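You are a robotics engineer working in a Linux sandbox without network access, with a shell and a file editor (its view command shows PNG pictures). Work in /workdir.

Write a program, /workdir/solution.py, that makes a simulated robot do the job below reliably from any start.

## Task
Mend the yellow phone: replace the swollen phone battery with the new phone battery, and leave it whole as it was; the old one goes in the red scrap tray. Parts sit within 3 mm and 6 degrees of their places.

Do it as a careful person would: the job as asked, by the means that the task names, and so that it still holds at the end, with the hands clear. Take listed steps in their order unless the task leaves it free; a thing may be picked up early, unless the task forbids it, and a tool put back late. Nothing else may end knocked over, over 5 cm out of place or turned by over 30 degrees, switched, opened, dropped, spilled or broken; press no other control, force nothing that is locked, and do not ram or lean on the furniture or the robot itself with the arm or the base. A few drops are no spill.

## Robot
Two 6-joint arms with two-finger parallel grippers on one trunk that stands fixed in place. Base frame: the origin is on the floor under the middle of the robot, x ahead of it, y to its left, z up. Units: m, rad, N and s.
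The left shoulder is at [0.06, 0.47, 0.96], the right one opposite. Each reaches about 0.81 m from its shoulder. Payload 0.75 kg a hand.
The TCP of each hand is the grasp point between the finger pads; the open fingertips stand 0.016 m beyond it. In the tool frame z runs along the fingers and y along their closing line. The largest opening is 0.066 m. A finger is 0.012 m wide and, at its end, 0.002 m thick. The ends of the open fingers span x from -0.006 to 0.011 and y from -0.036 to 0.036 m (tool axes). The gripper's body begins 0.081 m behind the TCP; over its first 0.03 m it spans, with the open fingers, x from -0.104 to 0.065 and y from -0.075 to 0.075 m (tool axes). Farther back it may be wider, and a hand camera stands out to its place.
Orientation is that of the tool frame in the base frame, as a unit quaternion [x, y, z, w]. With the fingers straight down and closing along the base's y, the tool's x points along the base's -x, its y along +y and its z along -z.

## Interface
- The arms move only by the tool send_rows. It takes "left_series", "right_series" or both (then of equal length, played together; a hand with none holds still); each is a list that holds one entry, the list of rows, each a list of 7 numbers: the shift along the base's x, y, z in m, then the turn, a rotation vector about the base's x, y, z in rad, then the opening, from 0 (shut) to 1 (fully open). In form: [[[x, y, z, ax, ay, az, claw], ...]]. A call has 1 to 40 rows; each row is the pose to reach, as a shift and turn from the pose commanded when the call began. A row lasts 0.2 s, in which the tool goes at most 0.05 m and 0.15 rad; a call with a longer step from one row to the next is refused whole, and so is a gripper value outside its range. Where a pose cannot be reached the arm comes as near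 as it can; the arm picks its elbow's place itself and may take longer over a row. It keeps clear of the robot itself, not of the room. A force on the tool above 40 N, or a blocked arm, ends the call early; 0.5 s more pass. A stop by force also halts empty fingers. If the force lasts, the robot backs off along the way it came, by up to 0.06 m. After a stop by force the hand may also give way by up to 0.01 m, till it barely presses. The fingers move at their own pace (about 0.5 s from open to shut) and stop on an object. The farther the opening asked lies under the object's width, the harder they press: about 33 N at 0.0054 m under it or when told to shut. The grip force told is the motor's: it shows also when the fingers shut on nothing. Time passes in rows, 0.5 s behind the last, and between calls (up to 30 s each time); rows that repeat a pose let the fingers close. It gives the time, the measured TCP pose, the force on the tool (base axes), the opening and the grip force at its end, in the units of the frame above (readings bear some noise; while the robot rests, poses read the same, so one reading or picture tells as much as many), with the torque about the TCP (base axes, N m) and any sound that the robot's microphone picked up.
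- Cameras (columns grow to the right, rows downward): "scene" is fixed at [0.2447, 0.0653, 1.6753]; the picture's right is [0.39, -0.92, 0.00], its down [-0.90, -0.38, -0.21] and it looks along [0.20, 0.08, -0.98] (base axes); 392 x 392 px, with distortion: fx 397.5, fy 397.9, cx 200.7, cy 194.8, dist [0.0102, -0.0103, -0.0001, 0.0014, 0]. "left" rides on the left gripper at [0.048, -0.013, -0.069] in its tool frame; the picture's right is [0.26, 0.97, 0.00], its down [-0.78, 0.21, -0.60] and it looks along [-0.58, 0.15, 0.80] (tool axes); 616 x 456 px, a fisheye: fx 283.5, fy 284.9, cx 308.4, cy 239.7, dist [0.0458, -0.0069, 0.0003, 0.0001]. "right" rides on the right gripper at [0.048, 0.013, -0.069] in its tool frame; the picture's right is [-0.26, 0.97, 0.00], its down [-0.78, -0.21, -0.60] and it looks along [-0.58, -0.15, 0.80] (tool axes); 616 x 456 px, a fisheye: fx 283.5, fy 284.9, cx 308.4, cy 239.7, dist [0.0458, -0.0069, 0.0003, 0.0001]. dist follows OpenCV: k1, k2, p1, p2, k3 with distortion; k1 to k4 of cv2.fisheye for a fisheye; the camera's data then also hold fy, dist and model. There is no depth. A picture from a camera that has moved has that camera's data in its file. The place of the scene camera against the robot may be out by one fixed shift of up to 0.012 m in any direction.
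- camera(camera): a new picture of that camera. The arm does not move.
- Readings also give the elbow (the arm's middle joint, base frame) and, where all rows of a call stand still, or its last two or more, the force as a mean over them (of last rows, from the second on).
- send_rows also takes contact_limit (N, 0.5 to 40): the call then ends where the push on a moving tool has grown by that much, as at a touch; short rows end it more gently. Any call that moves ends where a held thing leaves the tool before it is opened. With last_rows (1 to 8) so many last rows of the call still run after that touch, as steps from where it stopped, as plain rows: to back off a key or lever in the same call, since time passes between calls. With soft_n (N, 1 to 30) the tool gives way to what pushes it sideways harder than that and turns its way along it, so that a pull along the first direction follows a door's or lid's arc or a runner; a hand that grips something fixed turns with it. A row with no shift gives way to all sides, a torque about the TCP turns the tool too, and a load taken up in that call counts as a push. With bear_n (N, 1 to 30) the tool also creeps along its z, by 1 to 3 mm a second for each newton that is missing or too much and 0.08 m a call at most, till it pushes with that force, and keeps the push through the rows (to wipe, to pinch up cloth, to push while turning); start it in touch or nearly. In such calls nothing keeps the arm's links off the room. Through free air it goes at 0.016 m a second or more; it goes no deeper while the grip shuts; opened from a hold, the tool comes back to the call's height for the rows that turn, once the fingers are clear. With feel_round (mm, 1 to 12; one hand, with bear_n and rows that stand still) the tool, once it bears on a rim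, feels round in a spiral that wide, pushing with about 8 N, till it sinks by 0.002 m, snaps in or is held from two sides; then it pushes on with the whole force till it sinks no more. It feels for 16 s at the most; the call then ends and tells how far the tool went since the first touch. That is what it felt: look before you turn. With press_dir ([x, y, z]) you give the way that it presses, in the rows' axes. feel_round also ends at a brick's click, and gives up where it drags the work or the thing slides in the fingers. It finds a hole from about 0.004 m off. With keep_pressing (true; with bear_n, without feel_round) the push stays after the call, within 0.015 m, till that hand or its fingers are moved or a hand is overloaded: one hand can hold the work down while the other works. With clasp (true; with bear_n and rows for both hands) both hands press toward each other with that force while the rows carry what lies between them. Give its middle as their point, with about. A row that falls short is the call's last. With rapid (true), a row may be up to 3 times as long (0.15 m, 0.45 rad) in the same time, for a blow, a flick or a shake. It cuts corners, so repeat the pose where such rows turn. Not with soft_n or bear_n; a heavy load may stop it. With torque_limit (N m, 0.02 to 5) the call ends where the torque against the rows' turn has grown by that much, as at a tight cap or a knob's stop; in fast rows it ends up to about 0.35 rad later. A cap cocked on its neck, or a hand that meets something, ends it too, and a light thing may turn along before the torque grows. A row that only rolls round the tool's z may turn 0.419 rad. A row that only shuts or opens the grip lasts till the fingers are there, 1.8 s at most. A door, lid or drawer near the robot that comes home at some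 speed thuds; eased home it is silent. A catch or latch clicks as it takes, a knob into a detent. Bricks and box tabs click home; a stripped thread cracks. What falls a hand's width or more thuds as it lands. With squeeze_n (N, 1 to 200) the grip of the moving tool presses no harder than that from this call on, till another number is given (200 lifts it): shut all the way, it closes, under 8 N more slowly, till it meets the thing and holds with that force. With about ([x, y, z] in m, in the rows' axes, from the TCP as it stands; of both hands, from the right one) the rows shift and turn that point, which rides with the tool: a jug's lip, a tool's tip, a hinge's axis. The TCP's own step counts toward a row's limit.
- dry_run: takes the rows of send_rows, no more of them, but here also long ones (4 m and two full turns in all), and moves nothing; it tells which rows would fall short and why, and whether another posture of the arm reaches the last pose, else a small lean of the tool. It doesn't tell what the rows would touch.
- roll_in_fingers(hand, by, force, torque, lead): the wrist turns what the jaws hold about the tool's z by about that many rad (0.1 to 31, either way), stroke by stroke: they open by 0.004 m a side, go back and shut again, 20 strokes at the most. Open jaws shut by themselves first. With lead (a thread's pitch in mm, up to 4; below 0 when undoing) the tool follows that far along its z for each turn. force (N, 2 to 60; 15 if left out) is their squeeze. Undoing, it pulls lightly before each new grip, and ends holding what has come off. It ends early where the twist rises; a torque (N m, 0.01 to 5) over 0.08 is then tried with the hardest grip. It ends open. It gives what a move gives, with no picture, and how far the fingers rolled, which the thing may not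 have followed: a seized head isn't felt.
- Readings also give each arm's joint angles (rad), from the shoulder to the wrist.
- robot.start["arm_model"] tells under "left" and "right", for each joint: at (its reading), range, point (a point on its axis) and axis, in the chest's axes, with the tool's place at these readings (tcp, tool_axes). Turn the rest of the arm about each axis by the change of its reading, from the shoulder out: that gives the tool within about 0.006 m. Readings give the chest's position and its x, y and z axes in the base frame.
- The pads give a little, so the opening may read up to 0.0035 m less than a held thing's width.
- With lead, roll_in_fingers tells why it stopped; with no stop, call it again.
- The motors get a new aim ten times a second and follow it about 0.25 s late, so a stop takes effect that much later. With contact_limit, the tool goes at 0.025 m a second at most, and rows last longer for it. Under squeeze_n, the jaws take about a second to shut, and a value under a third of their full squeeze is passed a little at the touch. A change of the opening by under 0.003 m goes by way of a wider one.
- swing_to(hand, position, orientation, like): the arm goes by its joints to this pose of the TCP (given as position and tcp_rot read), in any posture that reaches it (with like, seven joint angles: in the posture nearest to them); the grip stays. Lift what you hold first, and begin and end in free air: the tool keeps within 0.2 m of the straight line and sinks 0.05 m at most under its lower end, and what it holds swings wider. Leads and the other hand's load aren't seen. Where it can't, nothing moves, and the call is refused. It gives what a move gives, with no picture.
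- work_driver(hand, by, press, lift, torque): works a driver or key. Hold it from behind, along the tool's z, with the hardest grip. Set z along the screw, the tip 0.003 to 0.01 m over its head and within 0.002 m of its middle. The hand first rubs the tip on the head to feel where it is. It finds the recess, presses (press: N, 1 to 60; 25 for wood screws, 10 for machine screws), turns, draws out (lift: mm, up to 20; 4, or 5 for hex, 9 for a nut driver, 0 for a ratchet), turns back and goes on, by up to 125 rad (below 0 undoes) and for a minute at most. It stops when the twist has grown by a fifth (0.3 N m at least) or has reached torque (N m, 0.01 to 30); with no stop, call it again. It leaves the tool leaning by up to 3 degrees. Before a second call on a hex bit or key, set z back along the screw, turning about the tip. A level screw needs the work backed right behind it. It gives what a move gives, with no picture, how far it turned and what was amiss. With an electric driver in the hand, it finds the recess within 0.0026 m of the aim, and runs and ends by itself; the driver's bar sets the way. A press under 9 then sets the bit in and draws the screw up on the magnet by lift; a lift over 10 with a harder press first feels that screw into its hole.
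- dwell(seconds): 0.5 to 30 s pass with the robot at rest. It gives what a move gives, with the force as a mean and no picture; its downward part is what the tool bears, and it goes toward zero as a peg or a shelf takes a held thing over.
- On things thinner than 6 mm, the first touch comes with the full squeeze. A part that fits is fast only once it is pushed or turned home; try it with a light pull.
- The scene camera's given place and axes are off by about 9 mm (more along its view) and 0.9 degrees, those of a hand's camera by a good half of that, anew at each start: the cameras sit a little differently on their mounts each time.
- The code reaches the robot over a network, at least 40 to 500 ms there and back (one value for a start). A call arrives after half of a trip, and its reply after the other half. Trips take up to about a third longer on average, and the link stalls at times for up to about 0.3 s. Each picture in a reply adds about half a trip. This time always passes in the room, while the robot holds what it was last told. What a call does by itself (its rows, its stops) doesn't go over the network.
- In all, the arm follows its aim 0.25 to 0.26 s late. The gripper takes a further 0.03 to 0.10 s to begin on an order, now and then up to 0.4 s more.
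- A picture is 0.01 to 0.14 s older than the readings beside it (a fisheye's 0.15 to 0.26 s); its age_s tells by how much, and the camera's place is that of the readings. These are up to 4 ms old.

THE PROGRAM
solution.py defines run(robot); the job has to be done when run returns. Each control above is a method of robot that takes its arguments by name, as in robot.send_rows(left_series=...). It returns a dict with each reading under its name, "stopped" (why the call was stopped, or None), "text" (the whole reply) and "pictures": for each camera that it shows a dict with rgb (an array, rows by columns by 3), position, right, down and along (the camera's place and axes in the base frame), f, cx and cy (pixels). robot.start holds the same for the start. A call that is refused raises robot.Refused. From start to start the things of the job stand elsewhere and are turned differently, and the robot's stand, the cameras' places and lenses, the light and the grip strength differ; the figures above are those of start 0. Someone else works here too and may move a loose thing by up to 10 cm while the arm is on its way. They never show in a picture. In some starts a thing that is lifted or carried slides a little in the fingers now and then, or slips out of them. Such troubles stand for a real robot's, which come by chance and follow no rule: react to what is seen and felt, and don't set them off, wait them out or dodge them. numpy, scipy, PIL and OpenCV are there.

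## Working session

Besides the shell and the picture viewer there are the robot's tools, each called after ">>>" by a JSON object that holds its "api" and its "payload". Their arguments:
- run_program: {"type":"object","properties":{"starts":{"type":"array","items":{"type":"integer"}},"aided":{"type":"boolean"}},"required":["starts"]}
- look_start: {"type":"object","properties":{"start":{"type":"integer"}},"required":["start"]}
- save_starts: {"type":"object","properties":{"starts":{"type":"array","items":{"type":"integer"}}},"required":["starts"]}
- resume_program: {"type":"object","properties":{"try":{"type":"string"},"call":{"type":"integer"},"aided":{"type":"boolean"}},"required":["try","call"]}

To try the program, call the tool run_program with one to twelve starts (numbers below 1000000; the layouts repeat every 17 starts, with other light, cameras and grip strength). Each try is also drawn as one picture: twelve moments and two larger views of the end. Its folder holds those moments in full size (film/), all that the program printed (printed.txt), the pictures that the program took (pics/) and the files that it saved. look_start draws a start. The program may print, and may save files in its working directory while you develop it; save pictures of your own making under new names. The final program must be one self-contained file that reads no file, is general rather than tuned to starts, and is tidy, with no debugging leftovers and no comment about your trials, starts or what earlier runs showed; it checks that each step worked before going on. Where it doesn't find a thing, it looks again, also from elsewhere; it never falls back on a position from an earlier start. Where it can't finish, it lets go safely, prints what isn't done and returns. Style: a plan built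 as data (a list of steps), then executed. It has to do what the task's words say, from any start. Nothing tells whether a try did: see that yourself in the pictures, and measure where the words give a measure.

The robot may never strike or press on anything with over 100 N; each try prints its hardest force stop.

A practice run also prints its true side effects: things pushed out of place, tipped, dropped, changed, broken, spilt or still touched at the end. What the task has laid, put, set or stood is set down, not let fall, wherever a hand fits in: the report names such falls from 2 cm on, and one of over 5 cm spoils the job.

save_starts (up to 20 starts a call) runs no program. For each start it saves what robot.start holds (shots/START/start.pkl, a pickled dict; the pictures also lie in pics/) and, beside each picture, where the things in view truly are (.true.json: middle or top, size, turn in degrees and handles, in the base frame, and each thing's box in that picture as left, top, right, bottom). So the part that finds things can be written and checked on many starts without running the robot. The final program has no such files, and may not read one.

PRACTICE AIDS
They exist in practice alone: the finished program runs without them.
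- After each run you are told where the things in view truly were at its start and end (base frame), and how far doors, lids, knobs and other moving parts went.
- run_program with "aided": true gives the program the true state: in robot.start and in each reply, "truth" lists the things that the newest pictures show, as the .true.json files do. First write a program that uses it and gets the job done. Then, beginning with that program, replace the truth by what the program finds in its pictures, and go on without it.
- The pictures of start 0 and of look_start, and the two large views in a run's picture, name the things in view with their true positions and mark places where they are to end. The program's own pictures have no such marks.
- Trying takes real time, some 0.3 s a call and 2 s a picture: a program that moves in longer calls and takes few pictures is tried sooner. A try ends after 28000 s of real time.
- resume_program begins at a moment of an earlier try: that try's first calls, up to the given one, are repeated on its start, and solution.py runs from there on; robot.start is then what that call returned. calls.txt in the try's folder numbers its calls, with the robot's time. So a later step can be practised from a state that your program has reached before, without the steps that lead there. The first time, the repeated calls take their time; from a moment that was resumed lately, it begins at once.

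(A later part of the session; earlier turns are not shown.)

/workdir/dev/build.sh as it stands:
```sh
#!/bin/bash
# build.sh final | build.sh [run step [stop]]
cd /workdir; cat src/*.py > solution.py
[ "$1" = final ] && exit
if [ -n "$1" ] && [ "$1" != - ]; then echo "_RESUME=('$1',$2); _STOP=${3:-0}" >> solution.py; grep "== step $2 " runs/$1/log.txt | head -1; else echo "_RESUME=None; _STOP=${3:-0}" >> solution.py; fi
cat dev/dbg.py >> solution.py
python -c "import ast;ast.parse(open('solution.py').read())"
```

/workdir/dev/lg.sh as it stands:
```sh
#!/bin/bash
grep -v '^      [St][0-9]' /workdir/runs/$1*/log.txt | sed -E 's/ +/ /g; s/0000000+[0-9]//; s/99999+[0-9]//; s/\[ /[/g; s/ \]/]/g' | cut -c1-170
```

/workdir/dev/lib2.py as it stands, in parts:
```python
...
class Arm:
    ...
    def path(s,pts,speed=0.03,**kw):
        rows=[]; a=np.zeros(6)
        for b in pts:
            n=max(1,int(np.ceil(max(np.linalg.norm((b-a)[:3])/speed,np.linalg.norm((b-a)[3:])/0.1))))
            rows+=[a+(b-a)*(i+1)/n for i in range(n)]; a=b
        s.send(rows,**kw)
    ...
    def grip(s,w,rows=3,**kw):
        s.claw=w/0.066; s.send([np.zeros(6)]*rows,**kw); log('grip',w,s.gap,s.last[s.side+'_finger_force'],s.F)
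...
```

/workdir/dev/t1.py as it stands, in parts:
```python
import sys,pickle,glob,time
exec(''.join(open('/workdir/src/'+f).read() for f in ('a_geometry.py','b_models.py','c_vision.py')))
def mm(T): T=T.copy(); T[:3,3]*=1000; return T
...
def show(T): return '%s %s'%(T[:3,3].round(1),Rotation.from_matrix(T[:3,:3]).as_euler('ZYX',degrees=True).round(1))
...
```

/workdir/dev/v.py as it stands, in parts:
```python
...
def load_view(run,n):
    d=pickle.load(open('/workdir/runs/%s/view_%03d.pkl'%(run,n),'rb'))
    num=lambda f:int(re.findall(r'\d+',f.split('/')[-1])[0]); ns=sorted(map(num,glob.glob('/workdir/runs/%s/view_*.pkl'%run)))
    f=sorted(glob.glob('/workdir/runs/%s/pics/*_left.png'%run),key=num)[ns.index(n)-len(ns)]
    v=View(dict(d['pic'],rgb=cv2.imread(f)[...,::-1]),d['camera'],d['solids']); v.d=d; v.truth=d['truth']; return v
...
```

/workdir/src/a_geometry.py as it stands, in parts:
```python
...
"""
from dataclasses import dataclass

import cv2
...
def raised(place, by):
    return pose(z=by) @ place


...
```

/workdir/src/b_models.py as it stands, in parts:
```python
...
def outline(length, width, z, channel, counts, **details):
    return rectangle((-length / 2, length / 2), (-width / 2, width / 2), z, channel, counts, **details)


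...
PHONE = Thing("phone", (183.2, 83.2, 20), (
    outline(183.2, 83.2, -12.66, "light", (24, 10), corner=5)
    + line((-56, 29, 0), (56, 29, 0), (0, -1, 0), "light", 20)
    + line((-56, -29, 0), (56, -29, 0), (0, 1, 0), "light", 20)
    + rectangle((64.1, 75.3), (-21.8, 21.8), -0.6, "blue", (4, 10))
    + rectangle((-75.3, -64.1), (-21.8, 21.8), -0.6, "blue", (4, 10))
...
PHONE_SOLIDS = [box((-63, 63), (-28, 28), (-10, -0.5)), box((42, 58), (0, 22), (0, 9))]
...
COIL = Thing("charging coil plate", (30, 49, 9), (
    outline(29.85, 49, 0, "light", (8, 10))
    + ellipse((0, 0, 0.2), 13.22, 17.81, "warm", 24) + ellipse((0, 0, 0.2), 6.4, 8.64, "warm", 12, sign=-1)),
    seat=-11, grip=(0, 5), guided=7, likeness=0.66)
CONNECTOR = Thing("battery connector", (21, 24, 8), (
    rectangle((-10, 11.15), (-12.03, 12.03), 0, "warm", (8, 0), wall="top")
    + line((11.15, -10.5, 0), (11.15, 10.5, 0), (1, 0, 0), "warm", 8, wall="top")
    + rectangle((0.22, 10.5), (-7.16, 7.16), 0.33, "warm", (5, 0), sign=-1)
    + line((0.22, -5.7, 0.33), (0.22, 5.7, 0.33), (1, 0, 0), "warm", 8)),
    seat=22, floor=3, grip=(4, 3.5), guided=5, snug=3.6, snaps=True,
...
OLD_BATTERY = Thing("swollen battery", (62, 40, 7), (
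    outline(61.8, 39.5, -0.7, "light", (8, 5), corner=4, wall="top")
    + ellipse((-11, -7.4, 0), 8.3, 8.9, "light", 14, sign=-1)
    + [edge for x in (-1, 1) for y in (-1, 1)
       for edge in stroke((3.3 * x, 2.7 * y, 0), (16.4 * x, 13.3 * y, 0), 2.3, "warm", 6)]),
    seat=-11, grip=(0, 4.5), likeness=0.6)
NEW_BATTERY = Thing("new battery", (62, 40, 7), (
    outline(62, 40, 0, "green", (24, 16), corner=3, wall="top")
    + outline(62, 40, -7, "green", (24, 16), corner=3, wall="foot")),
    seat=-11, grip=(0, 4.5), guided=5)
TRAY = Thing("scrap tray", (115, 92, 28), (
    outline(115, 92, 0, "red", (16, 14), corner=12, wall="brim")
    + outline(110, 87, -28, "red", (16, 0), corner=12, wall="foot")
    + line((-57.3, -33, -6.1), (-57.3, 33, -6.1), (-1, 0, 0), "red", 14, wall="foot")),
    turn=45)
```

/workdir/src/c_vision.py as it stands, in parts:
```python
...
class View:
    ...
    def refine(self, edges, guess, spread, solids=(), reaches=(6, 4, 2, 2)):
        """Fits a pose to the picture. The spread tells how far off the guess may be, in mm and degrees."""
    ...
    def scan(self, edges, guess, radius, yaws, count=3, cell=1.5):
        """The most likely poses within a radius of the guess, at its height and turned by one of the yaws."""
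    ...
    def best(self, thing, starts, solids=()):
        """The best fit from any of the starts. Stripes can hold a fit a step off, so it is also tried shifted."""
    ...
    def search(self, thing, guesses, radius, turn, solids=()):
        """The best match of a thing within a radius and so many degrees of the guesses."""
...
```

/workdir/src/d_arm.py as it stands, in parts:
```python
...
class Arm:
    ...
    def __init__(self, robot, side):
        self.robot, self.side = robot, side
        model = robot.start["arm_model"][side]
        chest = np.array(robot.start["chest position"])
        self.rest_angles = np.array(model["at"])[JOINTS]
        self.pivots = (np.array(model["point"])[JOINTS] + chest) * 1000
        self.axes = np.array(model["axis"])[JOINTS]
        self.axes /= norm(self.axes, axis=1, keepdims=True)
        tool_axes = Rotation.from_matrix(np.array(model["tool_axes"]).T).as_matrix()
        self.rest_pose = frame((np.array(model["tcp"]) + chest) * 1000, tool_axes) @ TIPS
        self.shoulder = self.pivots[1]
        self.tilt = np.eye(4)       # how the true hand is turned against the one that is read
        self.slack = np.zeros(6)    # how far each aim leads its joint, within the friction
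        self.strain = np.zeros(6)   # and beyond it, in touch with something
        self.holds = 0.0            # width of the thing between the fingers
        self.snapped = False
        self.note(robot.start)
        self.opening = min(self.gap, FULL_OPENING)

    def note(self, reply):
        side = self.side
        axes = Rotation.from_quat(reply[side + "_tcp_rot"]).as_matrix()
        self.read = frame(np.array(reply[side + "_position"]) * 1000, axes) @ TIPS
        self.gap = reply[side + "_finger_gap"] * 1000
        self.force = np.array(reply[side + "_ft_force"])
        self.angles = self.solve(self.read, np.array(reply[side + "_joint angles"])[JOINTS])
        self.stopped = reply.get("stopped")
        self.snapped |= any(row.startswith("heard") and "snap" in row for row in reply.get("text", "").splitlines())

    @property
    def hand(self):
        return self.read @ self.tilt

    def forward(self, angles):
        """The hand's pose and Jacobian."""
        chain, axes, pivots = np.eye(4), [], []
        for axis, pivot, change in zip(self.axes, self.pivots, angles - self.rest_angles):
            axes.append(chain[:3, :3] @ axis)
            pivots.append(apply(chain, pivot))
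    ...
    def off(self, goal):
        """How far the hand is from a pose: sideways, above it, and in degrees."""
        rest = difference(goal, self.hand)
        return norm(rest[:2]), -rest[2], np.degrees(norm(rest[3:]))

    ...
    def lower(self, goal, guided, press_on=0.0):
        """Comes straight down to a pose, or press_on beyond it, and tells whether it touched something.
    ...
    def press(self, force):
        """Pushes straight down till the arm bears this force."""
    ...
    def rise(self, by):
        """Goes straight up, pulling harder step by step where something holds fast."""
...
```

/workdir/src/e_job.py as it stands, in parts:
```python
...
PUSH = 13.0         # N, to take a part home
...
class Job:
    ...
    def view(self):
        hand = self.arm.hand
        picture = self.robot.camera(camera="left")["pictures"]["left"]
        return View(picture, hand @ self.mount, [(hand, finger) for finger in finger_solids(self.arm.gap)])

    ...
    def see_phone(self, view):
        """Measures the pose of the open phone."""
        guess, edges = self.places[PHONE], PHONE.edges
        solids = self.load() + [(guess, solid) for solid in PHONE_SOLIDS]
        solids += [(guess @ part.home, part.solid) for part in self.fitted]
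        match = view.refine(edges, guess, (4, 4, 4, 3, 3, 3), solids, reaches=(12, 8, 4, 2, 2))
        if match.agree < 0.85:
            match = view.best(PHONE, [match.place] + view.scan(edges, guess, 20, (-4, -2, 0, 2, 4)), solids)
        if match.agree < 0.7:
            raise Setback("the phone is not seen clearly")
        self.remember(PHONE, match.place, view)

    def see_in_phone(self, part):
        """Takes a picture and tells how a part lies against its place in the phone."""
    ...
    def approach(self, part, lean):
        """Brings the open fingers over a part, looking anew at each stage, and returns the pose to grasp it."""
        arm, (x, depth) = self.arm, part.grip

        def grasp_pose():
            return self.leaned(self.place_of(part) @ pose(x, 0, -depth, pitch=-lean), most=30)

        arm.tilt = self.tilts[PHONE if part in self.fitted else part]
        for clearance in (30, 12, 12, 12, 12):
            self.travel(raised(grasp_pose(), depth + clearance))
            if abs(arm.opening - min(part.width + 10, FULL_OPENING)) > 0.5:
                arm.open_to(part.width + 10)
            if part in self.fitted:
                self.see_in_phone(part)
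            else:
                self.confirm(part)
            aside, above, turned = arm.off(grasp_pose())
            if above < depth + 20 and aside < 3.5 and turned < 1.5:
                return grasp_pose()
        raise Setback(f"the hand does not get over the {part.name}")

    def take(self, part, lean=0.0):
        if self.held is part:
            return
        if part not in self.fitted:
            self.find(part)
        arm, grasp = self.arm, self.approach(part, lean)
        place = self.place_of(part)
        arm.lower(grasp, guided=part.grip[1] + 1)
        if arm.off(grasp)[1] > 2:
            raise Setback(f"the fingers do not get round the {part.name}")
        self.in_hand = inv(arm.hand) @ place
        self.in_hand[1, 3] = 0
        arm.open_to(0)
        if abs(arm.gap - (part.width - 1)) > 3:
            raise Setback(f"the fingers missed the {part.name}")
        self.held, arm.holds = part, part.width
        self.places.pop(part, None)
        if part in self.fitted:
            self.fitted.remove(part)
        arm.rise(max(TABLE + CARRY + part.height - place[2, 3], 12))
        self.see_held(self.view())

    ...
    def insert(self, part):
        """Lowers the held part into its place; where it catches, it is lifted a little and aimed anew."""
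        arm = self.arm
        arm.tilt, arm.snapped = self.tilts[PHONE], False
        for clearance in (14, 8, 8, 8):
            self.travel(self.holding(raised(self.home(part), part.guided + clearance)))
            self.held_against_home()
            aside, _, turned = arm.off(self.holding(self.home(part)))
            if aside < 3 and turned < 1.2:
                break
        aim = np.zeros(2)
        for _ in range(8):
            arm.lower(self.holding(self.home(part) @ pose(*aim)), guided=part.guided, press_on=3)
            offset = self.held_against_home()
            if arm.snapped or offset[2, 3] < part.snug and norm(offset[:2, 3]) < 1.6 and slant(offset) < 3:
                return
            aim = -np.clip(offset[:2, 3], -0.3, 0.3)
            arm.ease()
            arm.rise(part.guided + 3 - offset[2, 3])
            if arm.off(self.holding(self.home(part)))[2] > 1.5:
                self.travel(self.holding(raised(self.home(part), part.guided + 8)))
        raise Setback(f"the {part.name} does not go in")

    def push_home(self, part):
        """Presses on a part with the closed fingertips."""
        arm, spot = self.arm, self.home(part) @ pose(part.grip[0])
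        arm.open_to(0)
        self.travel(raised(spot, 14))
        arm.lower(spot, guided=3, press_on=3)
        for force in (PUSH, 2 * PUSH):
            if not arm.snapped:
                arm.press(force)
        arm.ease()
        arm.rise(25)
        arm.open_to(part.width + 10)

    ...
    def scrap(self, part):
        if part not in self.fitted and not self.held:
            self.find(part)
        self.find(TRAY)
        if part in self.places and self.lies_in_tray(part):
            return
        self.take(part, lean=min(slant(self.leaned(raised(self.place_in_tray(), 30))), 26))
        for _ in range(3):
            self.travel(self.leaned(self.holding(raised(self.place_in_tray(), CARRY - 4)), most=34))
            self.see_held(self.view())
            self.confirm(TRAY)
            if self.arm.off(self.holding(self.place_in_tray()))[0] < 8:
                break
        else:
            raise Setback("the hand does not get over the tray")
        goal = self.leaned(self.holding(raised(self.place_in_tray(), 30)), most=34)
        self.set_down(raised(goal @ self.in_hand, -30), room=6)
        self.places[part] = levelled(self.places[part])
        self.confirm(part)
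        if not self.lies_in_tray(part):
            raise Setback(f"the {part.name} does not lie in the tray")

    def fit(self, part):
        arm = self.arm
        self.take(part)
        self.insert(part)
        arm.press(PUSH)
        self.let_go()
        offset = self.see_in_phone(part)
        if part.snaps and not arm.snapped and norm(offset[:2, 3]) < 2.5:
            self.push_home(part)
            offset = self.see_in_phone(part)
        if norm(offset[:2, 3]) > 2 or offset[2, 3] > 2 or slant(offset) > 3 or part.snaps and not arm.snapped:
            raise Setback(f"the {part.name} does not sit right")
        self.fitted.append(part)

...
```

```bash
cd /workdir && for r in runs/02[345]*; do echo -n "${r#runs/}: "; grep -E "== step|heard|SETB" $r/log.txt | sed -E 's/.*== step ([0-9]+).*/|\1/; s/.*!! ([0-9]+).*heard: ([a-z, ]+).*/\2@\1/; s/.*SETBACK.*/X/' | tr '\n' ' ' | sed 's/|0 |1 |2 //'; echo; done; grep -B8 -A22 "== step 10" runs/025_start23/log.txt >/dev/null; sed -n '/== step 10/,/SETB/p' runs/025_start23/log.txt | sed -E 's/ +/ /g; s/\[ /[/g; s/ \]/]/g' | cut -c1-110 | sed -n '18,52p'
```

```text
023_start10: |3 pop@20 |4 |5 pop@86 |6 X |6 |7 X |7 X |7 |8 snap@311 X |8 pop@332 snap@348 X |8 pop@374 snap@392 |9 |10 snap@472 |11 
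023_start2: |3 pop@20 |4 |5 pop@83 |6 |7 X |7 X |7 X |7 X |7 X |7 X 
023_start3: |3 pop@20 |4 |5 pop@77 |6 X |6 |7 |8 snap@215 pop@220 |9 |10 snap@293 |11 
023_start4: |3 pop@20 X |3 |4 |5 pop@95 |6 X |6 X |6 X |6 X |6 X |6 X 
023_start5: |3 pop@24 |4 |5 pop@82 |6 |7 |8 snap@230 |9 |10 snap@310 |11 
023_start6: |3 pop@22 |4 |5 pop@80 |6 X |6 X |6 X |6 X |6 X |6 X 
023_start7: |3 pop@21 |4 |5 pop@86 |6 X |6 X |6 |7 |8 snap@267 X |8 pop@286 snap@298 X |8 pop@319 snap@331 X |8 pop@359 snap@371 X |8 pop@394 snap@418 X |8 pop@441 snap@456 X 
023_start8: |3 pop@29 |4 |5 pop@93 |6 |7 X |7 |8 snap@261 pop@264 |9 |10 snap@362 |11 
024_start1: |3 pop@27 |4 |5 pop@86 |6 |7 |8 snap@222 |9 |10 snap@312 |11 
024_start11: |3 pop@21 |4 |5 pop@85 |6 |7 |8 snap@215 |9 |10 snap@291 |11 
024_start12: |3 pop@21 |4 |5 pop@81 |6 |7 X |7 |8 snap@216 |9 |10 snap@313 |11 
024_start13: |3 pop@25 |4 |5 pop@82 |6 X |6 |7 X |7 X |7 X |7 X |7 X |7 X 
024_start14: |3 pop@25 |4 |5 pop@91 |6 |7 |8 snap@240 |9 |10 snap@317 |11 
024_start15: |3 pop@23 |4 |5 pop@81 |6 |7 X |7 |8 snap@229 X |8 pop@251 snap@263 |9 |10 snap@395 |11 
024_start16: |3 pop@20 |4 |5 pop@81 |6 |7 X |7 |8 snap@247 |9 |10 snap@361 |11 
024_start2: |3 pop@22 |4 |5 pop@83 |6 |7 X |7 |8 snap@227 |9 X |9 |10 snap@332 |11 
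024_start4: |3 pop@21 |4 |5 pop@86 |6 |7 X |7 X |7 X |7 |8 pop@253 snap@268 |9 |10 snap@357 |11 
024_start6: |3 pop@28 |4 |5 pop@94 |6 |7 X |7 |8 snap@233 |9 X |9 X |9 |10 snap@322 |11 
024_start7: |3 pop@23 |4 |5 pop@82 |6 X |6 |7 |8 snap@246 pop@247 snap@248 |9 X |9 |10 snap@347 |11 
024_start9: |3 pop@23 |4 |5 pop@90 |6 |7 X |7 X |7 X |7 X |7 X |7 X 
025_start13: |3 pop@25 |4 |5 pop@87 |6 |7 |8 snap@238 |9 |10 snap@312 |11 
025_start17: |3 pop@23 |4 |5 pop@94 |6 X |6 |7 |8 snap@235 |9 |10 snap@312 |11 
025_start19: |3 pop@25 |4 |5 pop@85 |6 |7 |8 snap@235 |9 |10 snap@356 |11 
025_start21: |3 pop@23 |4 |5 pop@90 |6 |7 |8 snap@255 |9 |10 snap@325 |11 
025_start22: |3 pop@27 |4 |5 pop@84 |6 |7 |8 snap@257 |9 |10 snap@393 |11 
025_start23: |3 pop@24 |4 |5 pop@83 |6 |7 |8 snap@242 |9 |10 X |10 pop@367 snap@382 |11 
025_start25: |3 pop@25 |4 |5 pop@90 |6 |7 |8 snap@246 |9 |10 snap@322 |11 
025_start27: |3 pop@22 |4 |5 pop@89 |6 |7 |8 snap@243 |9 |10 X |10 snap@335 |11 
025_start29: |3 pop@26 |4 |5 pop@90 |6 |7 X |7 X |7 |8 snap@437 pop@440 X |8 snap@476 pop@480 |9 |10 snap@554 |11 
025_start30: |3 pop@25 |4 |5 pop@87 |6 |7 |8 snap@232 pop@233 |9 |10 snap, snap@323 |11 
025_start32: |3 pop@27 |4 |5 pop@87 |6 |7 X |7 |8 snap@238 pop@239 snap@241 pop@242 |9 X |9 |10 snap@386 |11 
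025_start9: |3 pop@29 |4 |5 pop@87 |6 |7 |8 snap@237 |9 |10 snap@312 |11 
 lower False [-1.3 1. -1.8] [0.3 0.3 -0.1] [-2.8 0.6 1.3]
 open 0 56.9 [-1.6 -0.1 1.6] [486.9 287.2 762.9]
 S315 [-1.2 0.3 -3.8] [0.1 0.5 -0.] F [0.5 -0.7 -1.3] z765.1 g56.9
 S316 [0. 0.2 0.4] [-0.1 -0. 0.] F [1.4 0.4 -2.2] z771.5 g56.9
 S317 [-1.7 0.6 0.6] [0.1 0.2 0.1] F [0.4 0.2 -2.2] z806.1 g56.9
 rose [485.2 287.8 806.1]
 held@318 [1.1 0.1 10.8] [0.2 -0.2 -0.2] 0.88/1.00
 S319 [-0.7 0.6 0.9] [0.3 -0.3 0.] F [-4. 4.3 0.4] z808.5 g56.9
 held@320 [1.1 0.1 10.8] [0.1 -0.2 -0.2] 0.88/1.00
 against [-0.8 0.6 25.] [-0. -0.3 0.2]
 t321 [0.3 -0.5 -1.] [0.2 -0.2 -0.] F [-3.8 2.9 0.] z803.5 g56.9
 t322 [0.8 -0.8 -1.1] [0.1 -0.4 -0.1] F [0.1 -0.5 0.6] z798.4 g56.9
 t323 [-0.3 -0.3 -0.1] [0.2 -0.1 -0.] F [-1.7 0.6 0.] z798.3 g56.9
 t324 [-1. 0.3 -1.6] [0.5 0.3 -0.] F [-2.1 2.5 0.5] z792.7 g56.9
 t325 [-0.1 -0.6 -2.5] [0.5 0.1 -0.1] F [-3.7 3.5 -0.3] z786.2 g56.9
 t326 [0.5 -0.4 1.5] [0.7 0. -0.1] F [-3.4 2.2 3.7] z784.3 g56.9
 lower True [0.5 -0.4 0.8] [0.7 0. -0.1] [-3.4 2.2 3.7]
 held@327 [1.1 0.1 10.7] [0.2 -0.2 -0.2] 0.88/1.00
 against [0.4 -0.5 0.7] [-0.1 -0. 0.7]
 press from [496.4 137. 784.3]
 press 13.0 [-1.8 0.9 15.5] [496.4 136.8 783.3] [0. 18. 3. -4. 1. 5.]
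 ease [-0.8 1.2 3.6] [496.3 136.8 783.5]
 open 67 65.9 [1. -1.1 0.5] [496.5 136.1 783.2]
 S331 [-1.7 0.9 -5.] [0.3 0.4 -0.] F [-1.1 0.7 -1.7] z784.2 g65.9
 S332 [-0.6 0.4 -0.5] [0.1 0.2 -0.] F [-0.6 -1.2 -1.4] z789.7 g65.9
 S333 [4.7 -2.7 4.1] [-0.5 -1.1 -0.1] F [5.1 -3.2 -1.5] z820.8 g65.9
 rose [501.2 133.5 820.8]
 inphone back cover [-0.1 -0.7 0.3] [-0.3 -0.3 -0.1] 0.94/1.00 [([0.495, 0.138, 0.787], 0.0, 0)]
 open 0 0.0 [3.7 -2.7 -0.8] [501. 133.7 821.1]
 S336 [-0.5 -1.2 0.9] [-0. 0.1 -0.] F [4. -3.5 -0.8] z814.2 g0.0
 S337 [-0.3 0.5 -1.2] [0.1 0.1 0.1] F [-3. 1.4 0.4] z807.1 g0.0
 t338 [0.8 -0.2 -1.2] [-0. -0. 0.1] F [-0.1 -0.2 0.5] z801.9 g0.0
 t339 [-2.1 1.6 -2.7] [0.3 0.9 -0.3] F [-3. 3.5 0.1] z799.2 g0.0
 t340 [0.2 -0.9 -0.2] [-0.3 0.2 -0.2] F [-0.2 -0.8 0.7] z799.0 g0.0
 t341 [1. 0.6 -0.9] [-0. 0.1 -0.2] F [-0.8 -0.4 0.4] z798.1 g0.0
```

```bash
cd /workdir && python dev/v.py 025_start32 3 0.85 183 185 188 024_start15:180 025_start17:135 025_start17:131; dev/lg.sh 025_start29 | sed -n '/== step 7/,/== step 8/p' | grep held | awk '{print $2,$3,$4}' | head -30 | tr '\n' ' '
```

```text
[-1.2 0.1 9.2] [-0.9 -0. 9.2] [-1. -0. 9.5] [-1.6 0. 9.9] [-1.3 0. 9.7] [-1.1 0. 9.6] [-1.1 0. 9.6] [-1.3 -0. 9.7] [-1. 0. 9.5] [-1.2 -0. 9.7] [-0. -0. 8.7] [-1.3 0.1 9.8] [-0.6 0.1 9.2] [-1. 0. 9.6] [-1.1 0. 9.6] [-1.2 0. 9.8] [-1.3 0.1 9.7] [-1.7 0. 10.] [-1.1 0.1 9.5] [-0.9 0.1 9.5] [-1.6 0. 9.9] [-0.5 0.1 9.1] [-1.6 0. 9.9] [-0.9 0.1 9.5] [-1.4 0. 9.9] [-1.1 0.1 9.6] [-1.4 0. 5.1] 
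```

View /workdir/w/m.png

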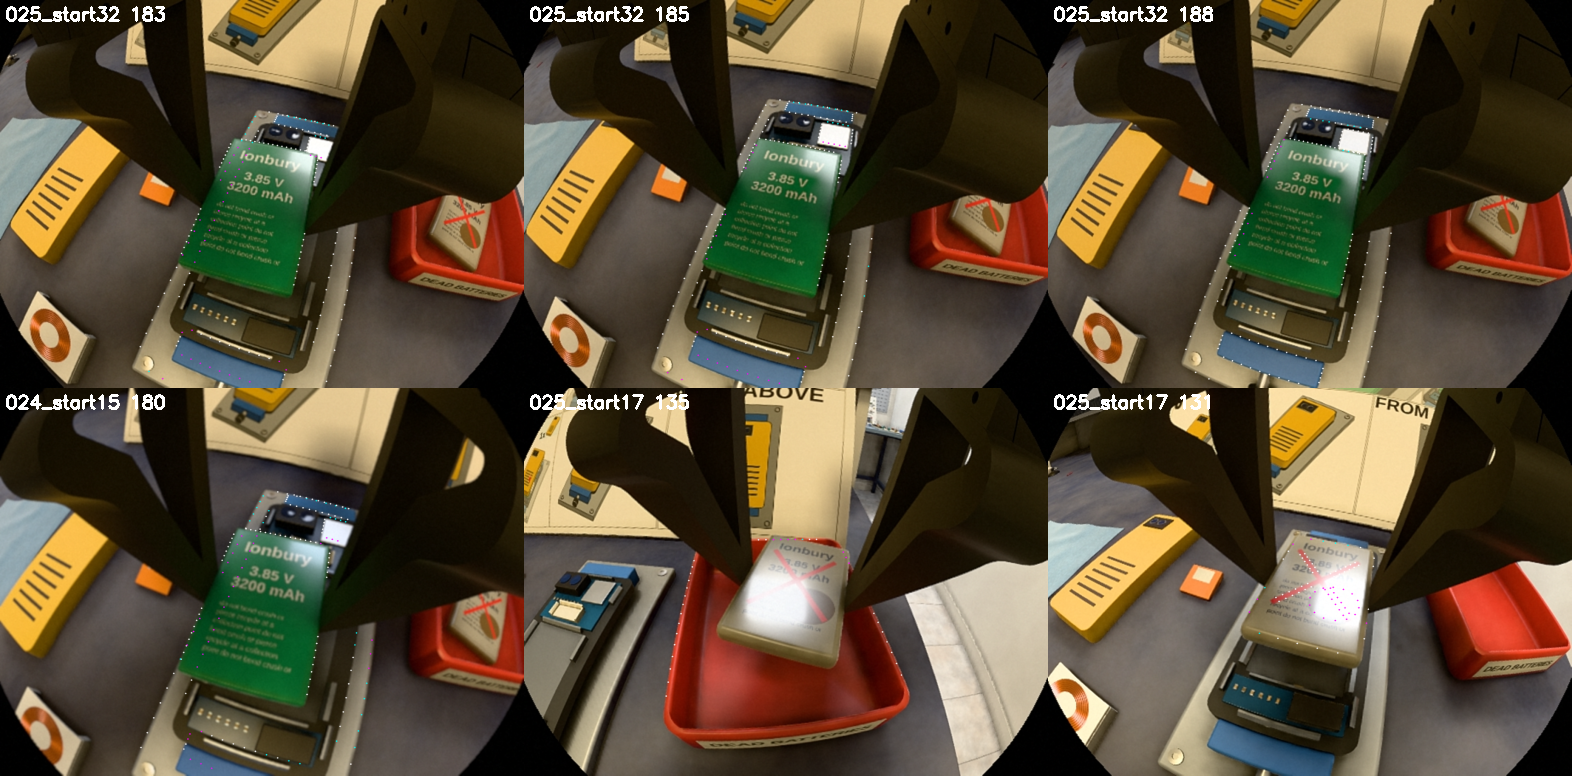

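```bash
cd /workdir && cat runs/02[45]*/log.txt | grep "phone@" | sed -E 's/.* ([01]\.[0-9]+)\/([01]\.[0-9]+).*/\2/' | sort | uniq -c | head -14 | tr '\n' ' '; cat > dev/t7.py <<'E'
import sys; sys.path.insert(0,'/workdir/dev')
from v import *
np.set_printoptions(suppress=True)
TH={t.name:t for t in (COIL,CONNECTOR,OLD_BATTERY,NEW_BATTERY)}
for a in sys.argv[1:]:
    r,n=a.split(':'); v=load_view(r,int(n)); d=v.d; guess=d['places']['phone']
    solids=d['load']+[(guess,s) for s in PHONE_SOLIDS]+[(guess@TH[p].home,TH[p].solid) for p in d['fitted']]
    m=v.refine(PHONE.edges,guess,(4,4,4,3,3,3),solids,reaches=(12,8,4,2,2)); t=time.time()
    m2=v.search(PHONE,[raised(guess,z) for z in (0,-6,6)],20,4,solids)
    print(a,'%.2f'%m.agree,show(inv(guess)@m.place),'| %.2f'%m2.agree,show(inv(guess)@m2.place),'%.1fs'%(time.time()-t))
E
python dev/t7.py 025_start32:183 025_start32:185 025_start32:188 024_start15:180 024_start15:184; grep -H "phone@" runs/02[45]*/log.txt | grep -E "/0\.(7|8[0-4])" | sed -E 's/runs.//; s/.log.txt: *phone@/:/; s/ \[.*\] ([01]\.[0-9]+\/[0-9.]+).*/ \1/' | tr '\n' ' '
```

```text
      1 0.71       1 0.83       3 0.84       4 0.85       1 0.86      11 0.87       7 0.88      14 0.89      22 0.90       9 0.91      19 0.92      23 0.93      30 0.94      29 0.95 025_start32:183 0.32 [-2.4 -3.2  2.8] [-0.5 -1.4 -1.9] | 0.87 [-1.9 -9.1  4.5] [-2.7  0.2 -0.6] 0.3s
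025_start32:185 0.69 [-0.6 -0.5  0.3] [-0.3 -0.3  0.2] | 0.96 [-4.2 -0.5  1.3] [-0.5 -1.2 -0.3] 0.4s
025_start32:188 0.97 [-4.1 -0.9  1.6] [-0.6 -1.2 -0.3] | 0.97 [-4.1 -0.9  1.6] [-0.6 -1.2 -0.3] 0.4s
024_start15:180 0.26 [-0.8 -1.8  3.2] [ 3.5 -1.2  3.8] | 0.90 [ -1.9 -10.3   5.6] [-3.   0.  -0.6] 0.3s
024_start15:184 0.29 [-1.  -3.2  2.8] [ 2.2 -1.3  2.8] | 0.90 [ -1.9 -10.3   5.5] [-3.1  0.  -0.6] 0.3s
024_start13:106 0.72/0.84 024_start14:194 0.66/0.84 024_start6:192 0.57/0.83 024_start6:196 0.59/0.84 025_start32:183 0.51/0.71 
```

```bash
cd /workdir && python - <<'E'
import sys; sys.path.insert(0,'dev'); from sub import sub
sub('b_models.py',[
 ('''    outline(115, 92, 0, "red", (16, 14), corner=12, wall="brim")
    + outline(110, 87, -28, "red", (16, 0), corner=12, wall="foot")''','''    outline(115, 92, 0, "red", (22, 18), corner=12, wall="brim")
    + outline(110, 87, -28, "red", (22, 0), corner=12, wall="foot")'''),
 ('"red", 14, wall="foot")','"red", 18, wall="foot")'),
])
sub('d_arm.py',[
 ("        self.snapped = False\n","        self.latched = False    # whether a snap was heard, and no pop since\n"),
 (("        self.snapped |= any(","\n    @property"),'''        for sound in re.findall(r"snap|pop", " ".join(re.findall(r"^heard.*", reply.get("text", ""), re.M))):
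            self.latched = sound == "snap"
'''),
])
sub('a_geometry.py',[("from dataclasses import dataclass\n","import re\nfrom dataclasses import dataclass\n")])
sub('e_job.py',[
 ('''        if match.agree < 0.85:
            match = view.best(PHONE, [match.place] + view.scan(edges, guess, 20, (-4, -2, 0, 2, 4)), solids)
        if match.agree < 0.7:
''','''        if match.agree < 0.88:
            match = view.search(PHONE, [match.place] + [raised(guess, z) for z in (-6, 0, 6)], 20, 5, solids)
        if match.agree < PHONE.likeness:
'''),
 ("guess, edges = self.places[PHONE], PHONE.edges","guess = self.places[PHONE]"),
 ("view.refine(edges, guess, (4, 4, 4, 3, 3, 3), solids, reaches=(12","view.refine(PHONE.edges, guess, (4, 4, 4, 3, 3, 3), solids, reaches=(12"),
 ('''            if part in self.fitted:
                self.see_in_phone(part)
''','''            if part in self.fitted:
                self.see_phone(self.view())
'''),
 ('''        arm.lower(grasp, guided=part.grip[1] + 1)
''','''        for _ in range(3):
            arm.lower(grasp, guided=part.grip[1] + 1)
            if arm.off(grasp)[1] > -1.7:
                break
            arm.rise(5)
'''),
 ("        if arm.off(grasp)[1] > 2:\n","        if abs(arm.off(grasp)[1]) > 2:\n"),
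 ("arm.tilt, arm.snapped = self.tilts[PHONE], False","arm.tilt, arm.latched = self.tilts[PHONE], False"),
 ("if arm.snapped or offset","if arm.latched or offset"),
 ('''        for force in (PUSH, 2 * PUSH):
            if not arm.snapped:
                arm.press(force)
''','''        arm.press(PUSH)
        if not arm.latched:
            arm.press(2 * PUSH)
'''),
 ("if part.snaps and not arm.snapped and norm","if part.snaps and norm"),
 ("or part.snaps and not arm.snapped:","or part.snaps and not arm.latched:"),
])
E
grep -n snapped src/*.py dev/dbg.py; dev/build.sh
```

```text
(no output)
```

>>> {"api": "run_program", "payload": {"starts": [33,34,35,36,37,38,39,40,41,42,43,44], "aided": true}}

```text
start 33: the program ran to its end; ended at 518 s after 345 calls; force stops 0; side effects: none; picture: runs/026_start33/film.png
truly, at the start (base frame, m): new phone battery middle [0.404, 0.029, 0.778], turned -93.0 degrees; phone back cover middle [0.495, 0.138, 0.787], turned -90.0 degrees; red scrap tray top [0.54, 0.033, 0.764], turned -107.0 degrees; battery rest middle [0.404, 0.029, 0.767], turned -93.0 degrees; red scrap tray middle [0.54, 0.033, 0.774], turned -107.0 degrees; microfibre cloth middle [0.447, 0.432, 0.761], its own corners [[0.548, 0.352, 0.761], [0.529, 0.528, 0.761], [0.352, 0.51, 0.761], [0.371, 0.334, 0.761]], 100% lying open
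truly, at the end (base frame, m): phone back cover middle [0.495, 0.138, 0.787], turned -90.0 degrees; swollen phone battery middle [0.53, 0.027, 0.767], turned -129.0 degrees; red scrap tray top [0.539, 0.032, 0.764], turned -107.0 degrees; red scrap tray middle [0.539, 0.032, 0.774], turned -107.0 degrees; battery rest middle [0.404, 0.029, 0.767], turned -93.0 degrees; phone repair leaflet middle [0.755, 0.181, 0.893], turned -93.0 degrees; microfibre cloth middle [0.447, 0.432, 0.761], its own corners [[0.548, 0.352, 0.761], [0.529, 0.528, 0.761], [0.352, 0.51, 0.761], [0.371, 0.334, 0.761]], 100% lying open; kitchen scale tare button middle [0.949, 0.156, 0.959], slid to -0.0 (shut 0.0, open 0.002)
truly, parts that move: kitchen scale tare button slides from 0 (shut) to 2 (open) mm: -0 at the start, -0 to -0 on the way, -0 at the end
The battery is replaced and the phone is closed.

start 34: the program ran to its end; ended at 525 s after 343 calls; force stops 0; side effects: none; picture: runs/026_start34/film.png
truly, at the start (base frame, m): new phone battery middle [0.376, 0.052, 0.778], turned -84.0 degrees; phone back cover middle [0.495, 0.188, 0.787], turned -90.0 degrees; red scrap tray top [0.544, 0.072, 0.764], turned -80.0 degrees; battery rest middle [0.376, 0.052, 0.767], turned -84.0 degrees; microfibre cloth middle [0.447, 0.482, 0.761], its own corners [[0.548, 0.402, 0.761], [0.529, 0.578, 0.761], [0.352, 0.56, 0.761], [0.371, 0.384, 0.761]], 100% lying open; red scrap tray middle [0.544, 0.072, 0.774], turned -80.0 degrees; phone repair leaflet middle [0.724, 0.233, 0.893], turned -90.0 degrees
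truly, at the end (base frame, m): phone back cover middle [0.495, 0.188, 0.787], turned -90.0 degrees; swollen phone battery middle [0.538, 0.066, 0.767], turned -101.0 degrees; red scrap tray top [0.544, 0.072, 0.764], turned -80.0 degrees; red scrap tray middle [0.544, 0.072, 0.774], turned -80.0 degrees; phone repair leaflet middle [0.724, 0.233, 0.893], turned -90.0 degrees; battery rest middle [0.376, 0.052, 0.767], turned -84.0 degrees; microfibre cloth middle [0.447, 0.482, 0.761], its own corners [[0.548, 0.402, 0.761], [0.529, 0.578, 0.761], [0.352, 0.56, 0.761], [0.371, 0.384, 0.761]], 100% lying open
The battery is replaced and the phone is closed.

start 35: the program ran to its end; ended at 618 s after 363 calls; force stops 0; side effects: none; picture: runs/026_start35/film.png
truly, at the start (base frame, m): new phone battery middle [0.403, 0.015, 0.778], turned -116.0 degrees; phone back cover middle [0.495, 0.138, 0.787], turned -90.0 degrees; red scrap tray top [0.545, 0.008, 0.764], turned -90.0 degrees; battery rest middle [0.403, 0.015, 0.767], turned -116.0 degrees; red scrap tray middle [0.545, 0.008, 0.774], turned -90.0 degrees; microfibre cloth middle [0.447, 0.432, 0.761], its own corners [[0.547, 0.352, 0.761], [0.528, 0.528, 0.761], [0.352, 0.51, 0.761], [0.371, 0.334, 0.761]], 100% lying open; phone repair leaflet middle [0.736, 0.227, 0.893], turned -96.0 degrees
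truly, at the end (base frame, m): phone back cover middle [0.495, 0.138, 0.787], turned -90.0 degrees; swollen phone battery middle [0.539, 0.003, 0.767], turned -112.0 degrees; red scrap tray top [0.545, 0.008, 0.764], turned -90.0 degrees; red scrap tray middle [0.545, 0.008, 0.774], turned -90.0 degrees; battery rest middle [0.403, 0.015, 0.767], turned -116.0 degrees; phone repair leaflet middle [0.736, 0.227, 0.893], turned -96.0 degrees; microfibre cloth middle [0.447, 0.432, 0.761], its own corners [[0.547, 0.352, 0.761], [0.528, 0.528, 0.761], [0.352, 0.51, 0.761], [0.371, 0.334, 0.761]], 100% lying open
plug in the battery connector: the battery connector is not where it should be
The battery is replaced and the phone is closed.

start 36: the program ran to its end; ended at 626 s after 367 calls; force stops 0; side effects: none; picture: runs/026_start36/film.png
truly, at the start (base frame, m): new phone battery middle [0.377, -0.011, 0.778], turned -87.0 degrees; phone back cover middle [0.495, 0.138, 0.787], turned -90.0 degrees; red scrap tray top [0.541, 0.004, 0.764], turned -93.0 degrees; battery rest middle [0.377, -0.011, 0.767], turned -87.0 degrees; microfibre cloth middle [0.447, 0.432, 0.761], its own corners [[0.548, 0.352, 0.761], [0.529, 0.528, 0.761], [0.352, 0.51, 0.761], [0.371, 0.334, 0.761]], 100% lying open; red scrap tray middle [0.541, 0.004, 0.774], turned -93.0 degrees; phone repair leaflet middle [0.758, 0.216, 0.893], turned -87.0 degrees
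truly, at the end (base frame, m): phone back cover middle [0.495, 0.138, 0.787], turned -90.0 degrees; swollen phone battery middle [0.534, 0.002, 0.767], turned -116.0 degrees; red scrap tray top [0.541, 0.004, 0.764], turned -93.0 degrees; red scrap tray middle [0.541, 0.004, 0.774], turned -93.0 degrees; battery rest middle [0.377, -0.011, 0.767], turned -87.0 degrees; phone repair leaflet middle [0.758, 0.216, 0.893], turned -87.0 degrees; microfibre cloth middle [0.447, 0.432, 0.761], its own corners [[0.548, 0.352, 0.761], [0.529, 0.528, 0.761], [0.352, 0.51, 0.761], [0.371, 0.334, 0.761]], 100% lying open
The battery is replaced and the phone is closed.

start 37: the program ran to its end; ended at 991 s after 548 calls; force stops 0; side effects: none; picture: runs/026_start37/film.png
truly, at the start (base frame, m): new phone battery middle [0.377, 0.029, 0.778], turned -91.0 degrees; phone back cover middle [0.495, 0.138, 0.787], turned -90.0 degrees; red scrap tray top [0.548, 0.031, 0.764], turned -78.0 degrees; battery rest middle [0.377, 0.029, 0.767], turned -91.0 degrees; microfibre cloth middle [0.447, 0.432, 0.761], its own corners [[0.547, 0.352, 0.761], [0.528, 0.528, 0.761], [0.352, 0.51, 0.761], [0.371, 0.334, 0.761]], 100% lying open; red scrap tray middle [0.548, 0.031, 0.774], turned -78.0 degrees; phone repair leaflet middle [0.739, 0.201, 0.893], turned -88.0 degrees
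truly, at the end (base frame, m): phone back cover middle [0.495, 0.138, 0.787], turned -90.0 degrees; swollen phone battery middle [0.545, 0.023, 0.767], turned -97.0 degrees; red scrap tray top [0.549, 0.028, 0.764], turned -76.0 degrees; red scrap tray middle [0.549, 0.028, 0.774], turned -76.0 degrees; battery rest middle [0.377, 0.029, 0.767], turned -91.0 degrees; phone repair leaflet middle [0.739, 0.201, 0.893], turned -88.0 degrees; microfibre cloth middle [0.447, 0.432, 0.761], its own corners [[0.547, 0.352, 0.761], [0.528, 0.528, 0.761], [0.352, 0.51, 0.761], [0.371, 0.334, 0.761]], 100% lying open; kitchen scale tare button middle [0.949, 0.156, 0.959], slid to -0.0 (shut 0.0, open 0.002)
truly, parts that move: kitchen scale tare button slides from 0 (shut) to 2 (open) mm: -0 at the start, -0 to -0 on the way, -0 at the end
fit the new battery: the part slipped out of the fingers
fit the new battery: the fingers do not get round the new battery
fit the new battery: the new battery is not where it should be
fit the new battery: the hand does not get over the new battery
fit the new battery: the fingers do not get round the new battery
The battery is replaced and the phone is closed.

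start 38: the program ran to its end; ended at 636 s after 368 calls; force stops 0; side effects: none; picture: runs/026_start38/film.png
truly, at the start (base frame, m): new phone battery middle [0.386, -0.003, 0.778], turned -101.0 degrees; phone back cover middle [0.495, 0.138, 0.787], turned -90.0 degrees; red scrap tray top [0.525, 0.007, 0.764], turned -90.0 degrees; battery rest middle [0.386, -0.003, 0.767], turned -101.0 degrees; microfibre cloth middle [0.447, 0.432, 0.761], its own corners [[0.547, 0.352, 0.761], [0.528, 0.528, 0.761], [0.352, 0.51, 0.761], [0.371, 0.334, 0.761]], 100% lying open; red scrap tray middle [0.525, 0.007, 0.774], turned -90.0 degrees; phone repair leaflet middle [0.728, 0.181, 0.893], turned -94.0 degrees
truly, at the end (base frame, m): phone back cover middle [0.495, 0.138, 0.787], turned -90.0 degrees; swollen phone battery middle [0.519, 0.003, 0.767], turned -113.0 degrees; red scrap tray top [0.525, 0.007, 0.764], turned -90.0 degrees; red scrap tray middle [0.525, 0.007, 0.774], turned -90.0 degrees; phone repair leaflet middle [0.728, 0.181, 0.893], turned -94.0 degrees; battery rest middle [0.386, -0.003, 0.767], turned -101.0 degrees; microfibre cloth middle [0.447, 0.432, 0.761], its own corners [[0.547, 0.352, 0.761], [0.528, 0.528, 0.761], [0.352, 0.51, 0.761], [0.371, 0.334, 0.761]], 100% lying open
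The battery is replaced and the phone is closed.

start 39: the program ran to its end; ended at 653 s after 400 calls; force stops 0; side effects: none; picture: runs/026_start39/film.png
truly, at the start (base frame, m): new phone battery middle [0.435, 0.058, 0.778], turned -92.0 degrees; phone back cover middle [0.545, 0.188, 0.787], turned -90.0 degrees; red scrap tray top [0.585, 0.057, 0.764], turned -84.0 degrees; battery rest middle [0.435, 0.058, 0.767], turned -92.0 degrees; microfibre cloth middle [0.497, 0.482, 0.761], its own corners [[0.598, 0.402, 0.761], [0.579, 0.578, 0.761], [0.402, 0.56, 0.761], [0.421, 0.384, 0.761]], 100% lying open; red scrap tray middle [0.585, 0.057, 0.774], turned -84.0 degrees; phone repair leaflet middle [0.776, 0.273, 0.893], turned -89.0 degrees
truly, at the end (base frame, m): phone back cover middle [0.545, 0.188, 0.787], turned -90.0 degrees; swollen phone battery middle [0.58, 0.052, 0.767], turned -106.0 degrees; red scrap tray top [0.585, 0.057, 0.764], turned -84.0 degrees; red scrap tray middle [0.585, 0.057, 0.774], turned -84.0 degrees; phone repair leaflet middle [0.776, 0.273, 0.893], turned -89.0 degrees; battery rest middle [0.435, 0.059, 0.767], turned -92.0 degrees; microfibre cloth middle [0.497, 0.482, 0.761], its own corners [[0.598, 0.402, 0.761], [0.579, 0.578, 0.761], [0.402, 0.56, 0.761], [0.421, 0.384, 0.761]], 100% lying open
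plug in the battery connector: the battery connector does not sit right
The battery is replaced and the phone is closed.

start 40: the program ran to its end; ended at 655 s after 441 calls; force stops 0; side effects: none; picture: runs/026_start40/film.png
truly, at the start (base frame, m): new phone battery middle [0.408, -0.015, 0.778], turned -79.0 degrees; phone back cover middle [0.495, 0.138, 0.787], turned -90.0 degrees; red scrap tray top [0.54, 0.009, 0.764], turned -91.0 degrees; battery rest middle [0.408, -0.015, 0.767], turned -79.0 degrees; microfibre cloth middle [0.447, 0.432, 0.761], its own corners [[0.547, 0.352, 0.761], [0.528, 0.528, 0.761], [0.352, 0.51, 0.761], [0.371, 0.334, 0.761]], 100% lying open; red scrap tray middle [0.54, 0.009, 0.774], turned -91.0 degrees
truly, at the end (base frame, m): phone back cover middle [0.495, 0.138, 0.787], turned -90.0 degrees; swollen phone battery middle [0.532, 0.006, 0.767], turned -113.0 degrees; red scrap tray top [0.54, 0.009, 0.764], turned -91.0 degrees; red scrap tray middle [0.54, 0.009, 0.774], turned -91.0 degrees; battery rest middle [0.408, -0.015, 0.767], turned -79.0 degrees; phone repair leaflet middle [0.753, 0.215, 0.893], turned -94.0 degrees; microfibre cloth middle [0.447, 0.432, 0.761], its own corners [[0.547, 0.352, 0.761], [0.528, 0.528, 0.761], [0.352, 0.51, 0.761], [0.371, 0.334, 0.761]], 100% lying open
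plug in the battery connector: the battery connector does not sit right
The battery is replaced and the phone is closed.

start 41: the program ran to its end; ended at 584 s after 358 calls; force stops 0; side effects: none; picture: runs/026_start41/film.png
truly, at the start (base frame, m): new phone battery middle [0.402, 0.023, 0.778], turned -96.0 degrees; phone back cover middle [0.495, 0.138, 0.787], turned -90.0 degrees; red scrap tray top [0.534, 0.015, 0.764], turned -97.0 degrees; battery rest middle [0.402, 0.023, 0.767], turned -96.0 degrees; red scrap tray middle [0.534, 0.015, 0.774], turned -97.0 degrees; microfibre cloth middle [0.447, 0.432, 0.761], its own corners [[0.548, 0.352, 0.761], [0.529, 0.528, 0.761], [0.352, 0.51, 0.761], [0.371, 0.334, 0.761]], 100% lying open; phone repair leaflet middle [0.728, 0.162, 0.893], turned -92.0 degrees
truly, at the end (base frame, m): phone back cover middle [0.495, 0.138, 0.787], turned -90.0 degrees; swollen phone battery middle [0.527, 0.013, 0.767], turned -119.0 degrees; red scrap tray top [0.534, 0.015, 0.764], turned -97.0 degrees; red scrap tray middle [0.534, 0.015, 0.774], turned -97.0 degrees; battery rest middle [0.402, 0.023, 0.767], turned -96.0 degrees; phone repair leaflet middle [0.728, 0.162, 0.893], turned -92.0 degrees; microfibre cloth middle [0.447, 0.432, 0.761], its own corners [[0.548, 0.352, 0.761], [0.529, 0.528, 0.761], [0.352, 0.51, 0.761], [0.371, 0.334, 0.761]], 100% lying open
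The battery is replaced and the phone is closed.

start 42: the program ran to its end; ended at 776 s after 438 calls; force stops 0; side effects: none; picture: runs/026_start42/film.png
truly, at the start (base frame, m): new phone battery middle [0.376, -0.011, 0.778], turned -75.0 degrees; phone back cover middle [0.495, 0.138, 0.787], turned -90.0 degrees; red scrap tray top [0.536, 0.004, 0.764], turned -100.0 degrees; battery rest middle [0.376, -0.011, 0.767], turned -75.0 degrees; red scrap tray middle [0.536, 0.004, 0.774], turned -100.0 degrees; microfibre cloth middle [0.447, 0.432, 0.761], its own corners [[0.548, 0.352, 0.761], [0.529, 0.528, 0.761], [0.352, 0.51, 0.761], [0.371, 0.334, 0.761]], 100% lying open; phone repair leaflet middle [0.728, 0.256, 0.893], turned -92.0 degrees
truly, at the end (base frame, m): phone back cover middle [0.495, 0.138, 0.787], turned -90.0 degrees; swollen phone battery middle [0.53, 0.002, 0.767], turned -122.0 degrees; red scrap tray top [0.537, 0.005, 0.764], turned -100.0 degrees; red scrap tray middle [0.537, 0.005, 0.774], turned -100.0 degrees; phone repair leaflet middle [0.728, 0.256, 0.893], turned -92.0 degrees; battery rest middle [0.376, -0.011, 0.767], turned -75.0 degrees; microfibre cloth middle [0.447, 0.432, 0.761], its own corners [[0.548, 0.352, 0.761], [0.529, 0.528, 0.761], [0.352, 0.51, 0.761], [0.371, 0.334, 0.761]], 100% lying open
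put the swollen battery in the scrap tray: the part slipped out of the fingers
fit the new battery: the new battery is not found
The battery is replaced and the phone is closed.

start 43: the program ran to its end; ended at 580 s after 407 calls; force stops 0; side effects: none; picture: runs/026_start43/film.png
truly, at the start (base frame, m): new phone battery middle [0.347, 0.188, 0.778], turned -74.0 degrees; phone back cover middle [0.495, 0.238, 0.787], turned -90.0 degrees; red scrap tray top [0.526, 0.119, 0.764], turned -89.0 degrees; battery rest middle [0.347, 0.188, 0.767], turned -74.0 degrees; red scrap tray middle [0.526, 0.119, 0.774], turned -89.0 degrees; microfibre cloth middle [0.447, 0.532, 0.761], its own corners [[0.548, 0.452, 0.761], [0.529, 0.628, 0.761], [0.352, 0.61, 0.761], [0.371, 0.434, 0.761]], 100% lying open
truly, at the end (base frame, m): phone back cover middle [0.495, 0.238, 0.787], turned -90.0 degrees; swollen phone battery middle [0.524, 0.114, 0.767], turned -110.0 degrees; red scrap tray top [0.526, 0.119, 0.764], turned -89.0 degrees; red scrap tray middle [0.526, 0.119, 0.774], turned -89.0 degrees; battery rest middle [0.347, 0.188, 0.767], turned -74.0 degrees; phone repair leaflet middle [0.743, 0.266, 0.893], turned -84.0 degrees; microfibre cloth middle [0.447, 0.532, 0.761], its own corners [[0.548, 0.452, 0.761], [0.529, 0.628, 0.761], [0.352, 0.61, 0.761], [0.371, 0.434, 0.761]], 100% lying open
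fit the new battery: the new battery is not seen in the hand
The battery is replaced and the phone is closed.

start 44: the program ran to its end; ended at 585 s after 338 calls; force stops 0; side effects: none; picture: runs/026_start44/film.png
truly, at the start (base frame, m): new phone battery middle [0.408, 0.034, 0.778], turned -77.0 degrees; phone back cover middle [0.495, 0.138, 0.787], turned -90.0 degrees; red scrap tray top [0.55, 0.029, 0.764], turned -89.0 degrees; battery rest middle [0.408, 0.034, 0.767], turned -77.0 degrees; red scrap tray middle [0.55, 0.029, 0.774], turned -89.0 degrees; microfibre cloth middle [0.447, 0.432, 0.761], its own corners [[0.548, 0.352, 0.761], [0.529, 0.528, 0.761], [0.352, 0.51, 0.761], [0.371, 0.334, 0.761]], 100% lying open; phone repair leaflet middle [0.741, 0.163, 0.893], turned -94.0 degrees
truly, at the end (base frame, m): phone back cover middle [0.495, 0.138, 0.787], turned -90.0 degrees; swollen phone battery middle [0.545, 0.023, 0.767], turned -112.0 degrees; red scrap tray top [0.55, 0.029, 0.764], turned -89.0 degrees; red scrap tray middle [0.55, 0.029, 0.774], turned -89.0 degrees; battery rest middle [0.408, 0.034, 0.767], turned -77.0 degrees; phone repair leaflet middle [0.741, 0.163, 0.893], turned -94.0 degrees; microfibre cloth middle [0.447, 0.432, 0.761], its own corners [[0.548, 0.352, 0.761], [0.529, 0.528, 0.761], [0.352, 0.51, 0.761], [0.371, 0.334, 0.761]], 100% lying open
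The battery is replaced and the phone is closed.
```

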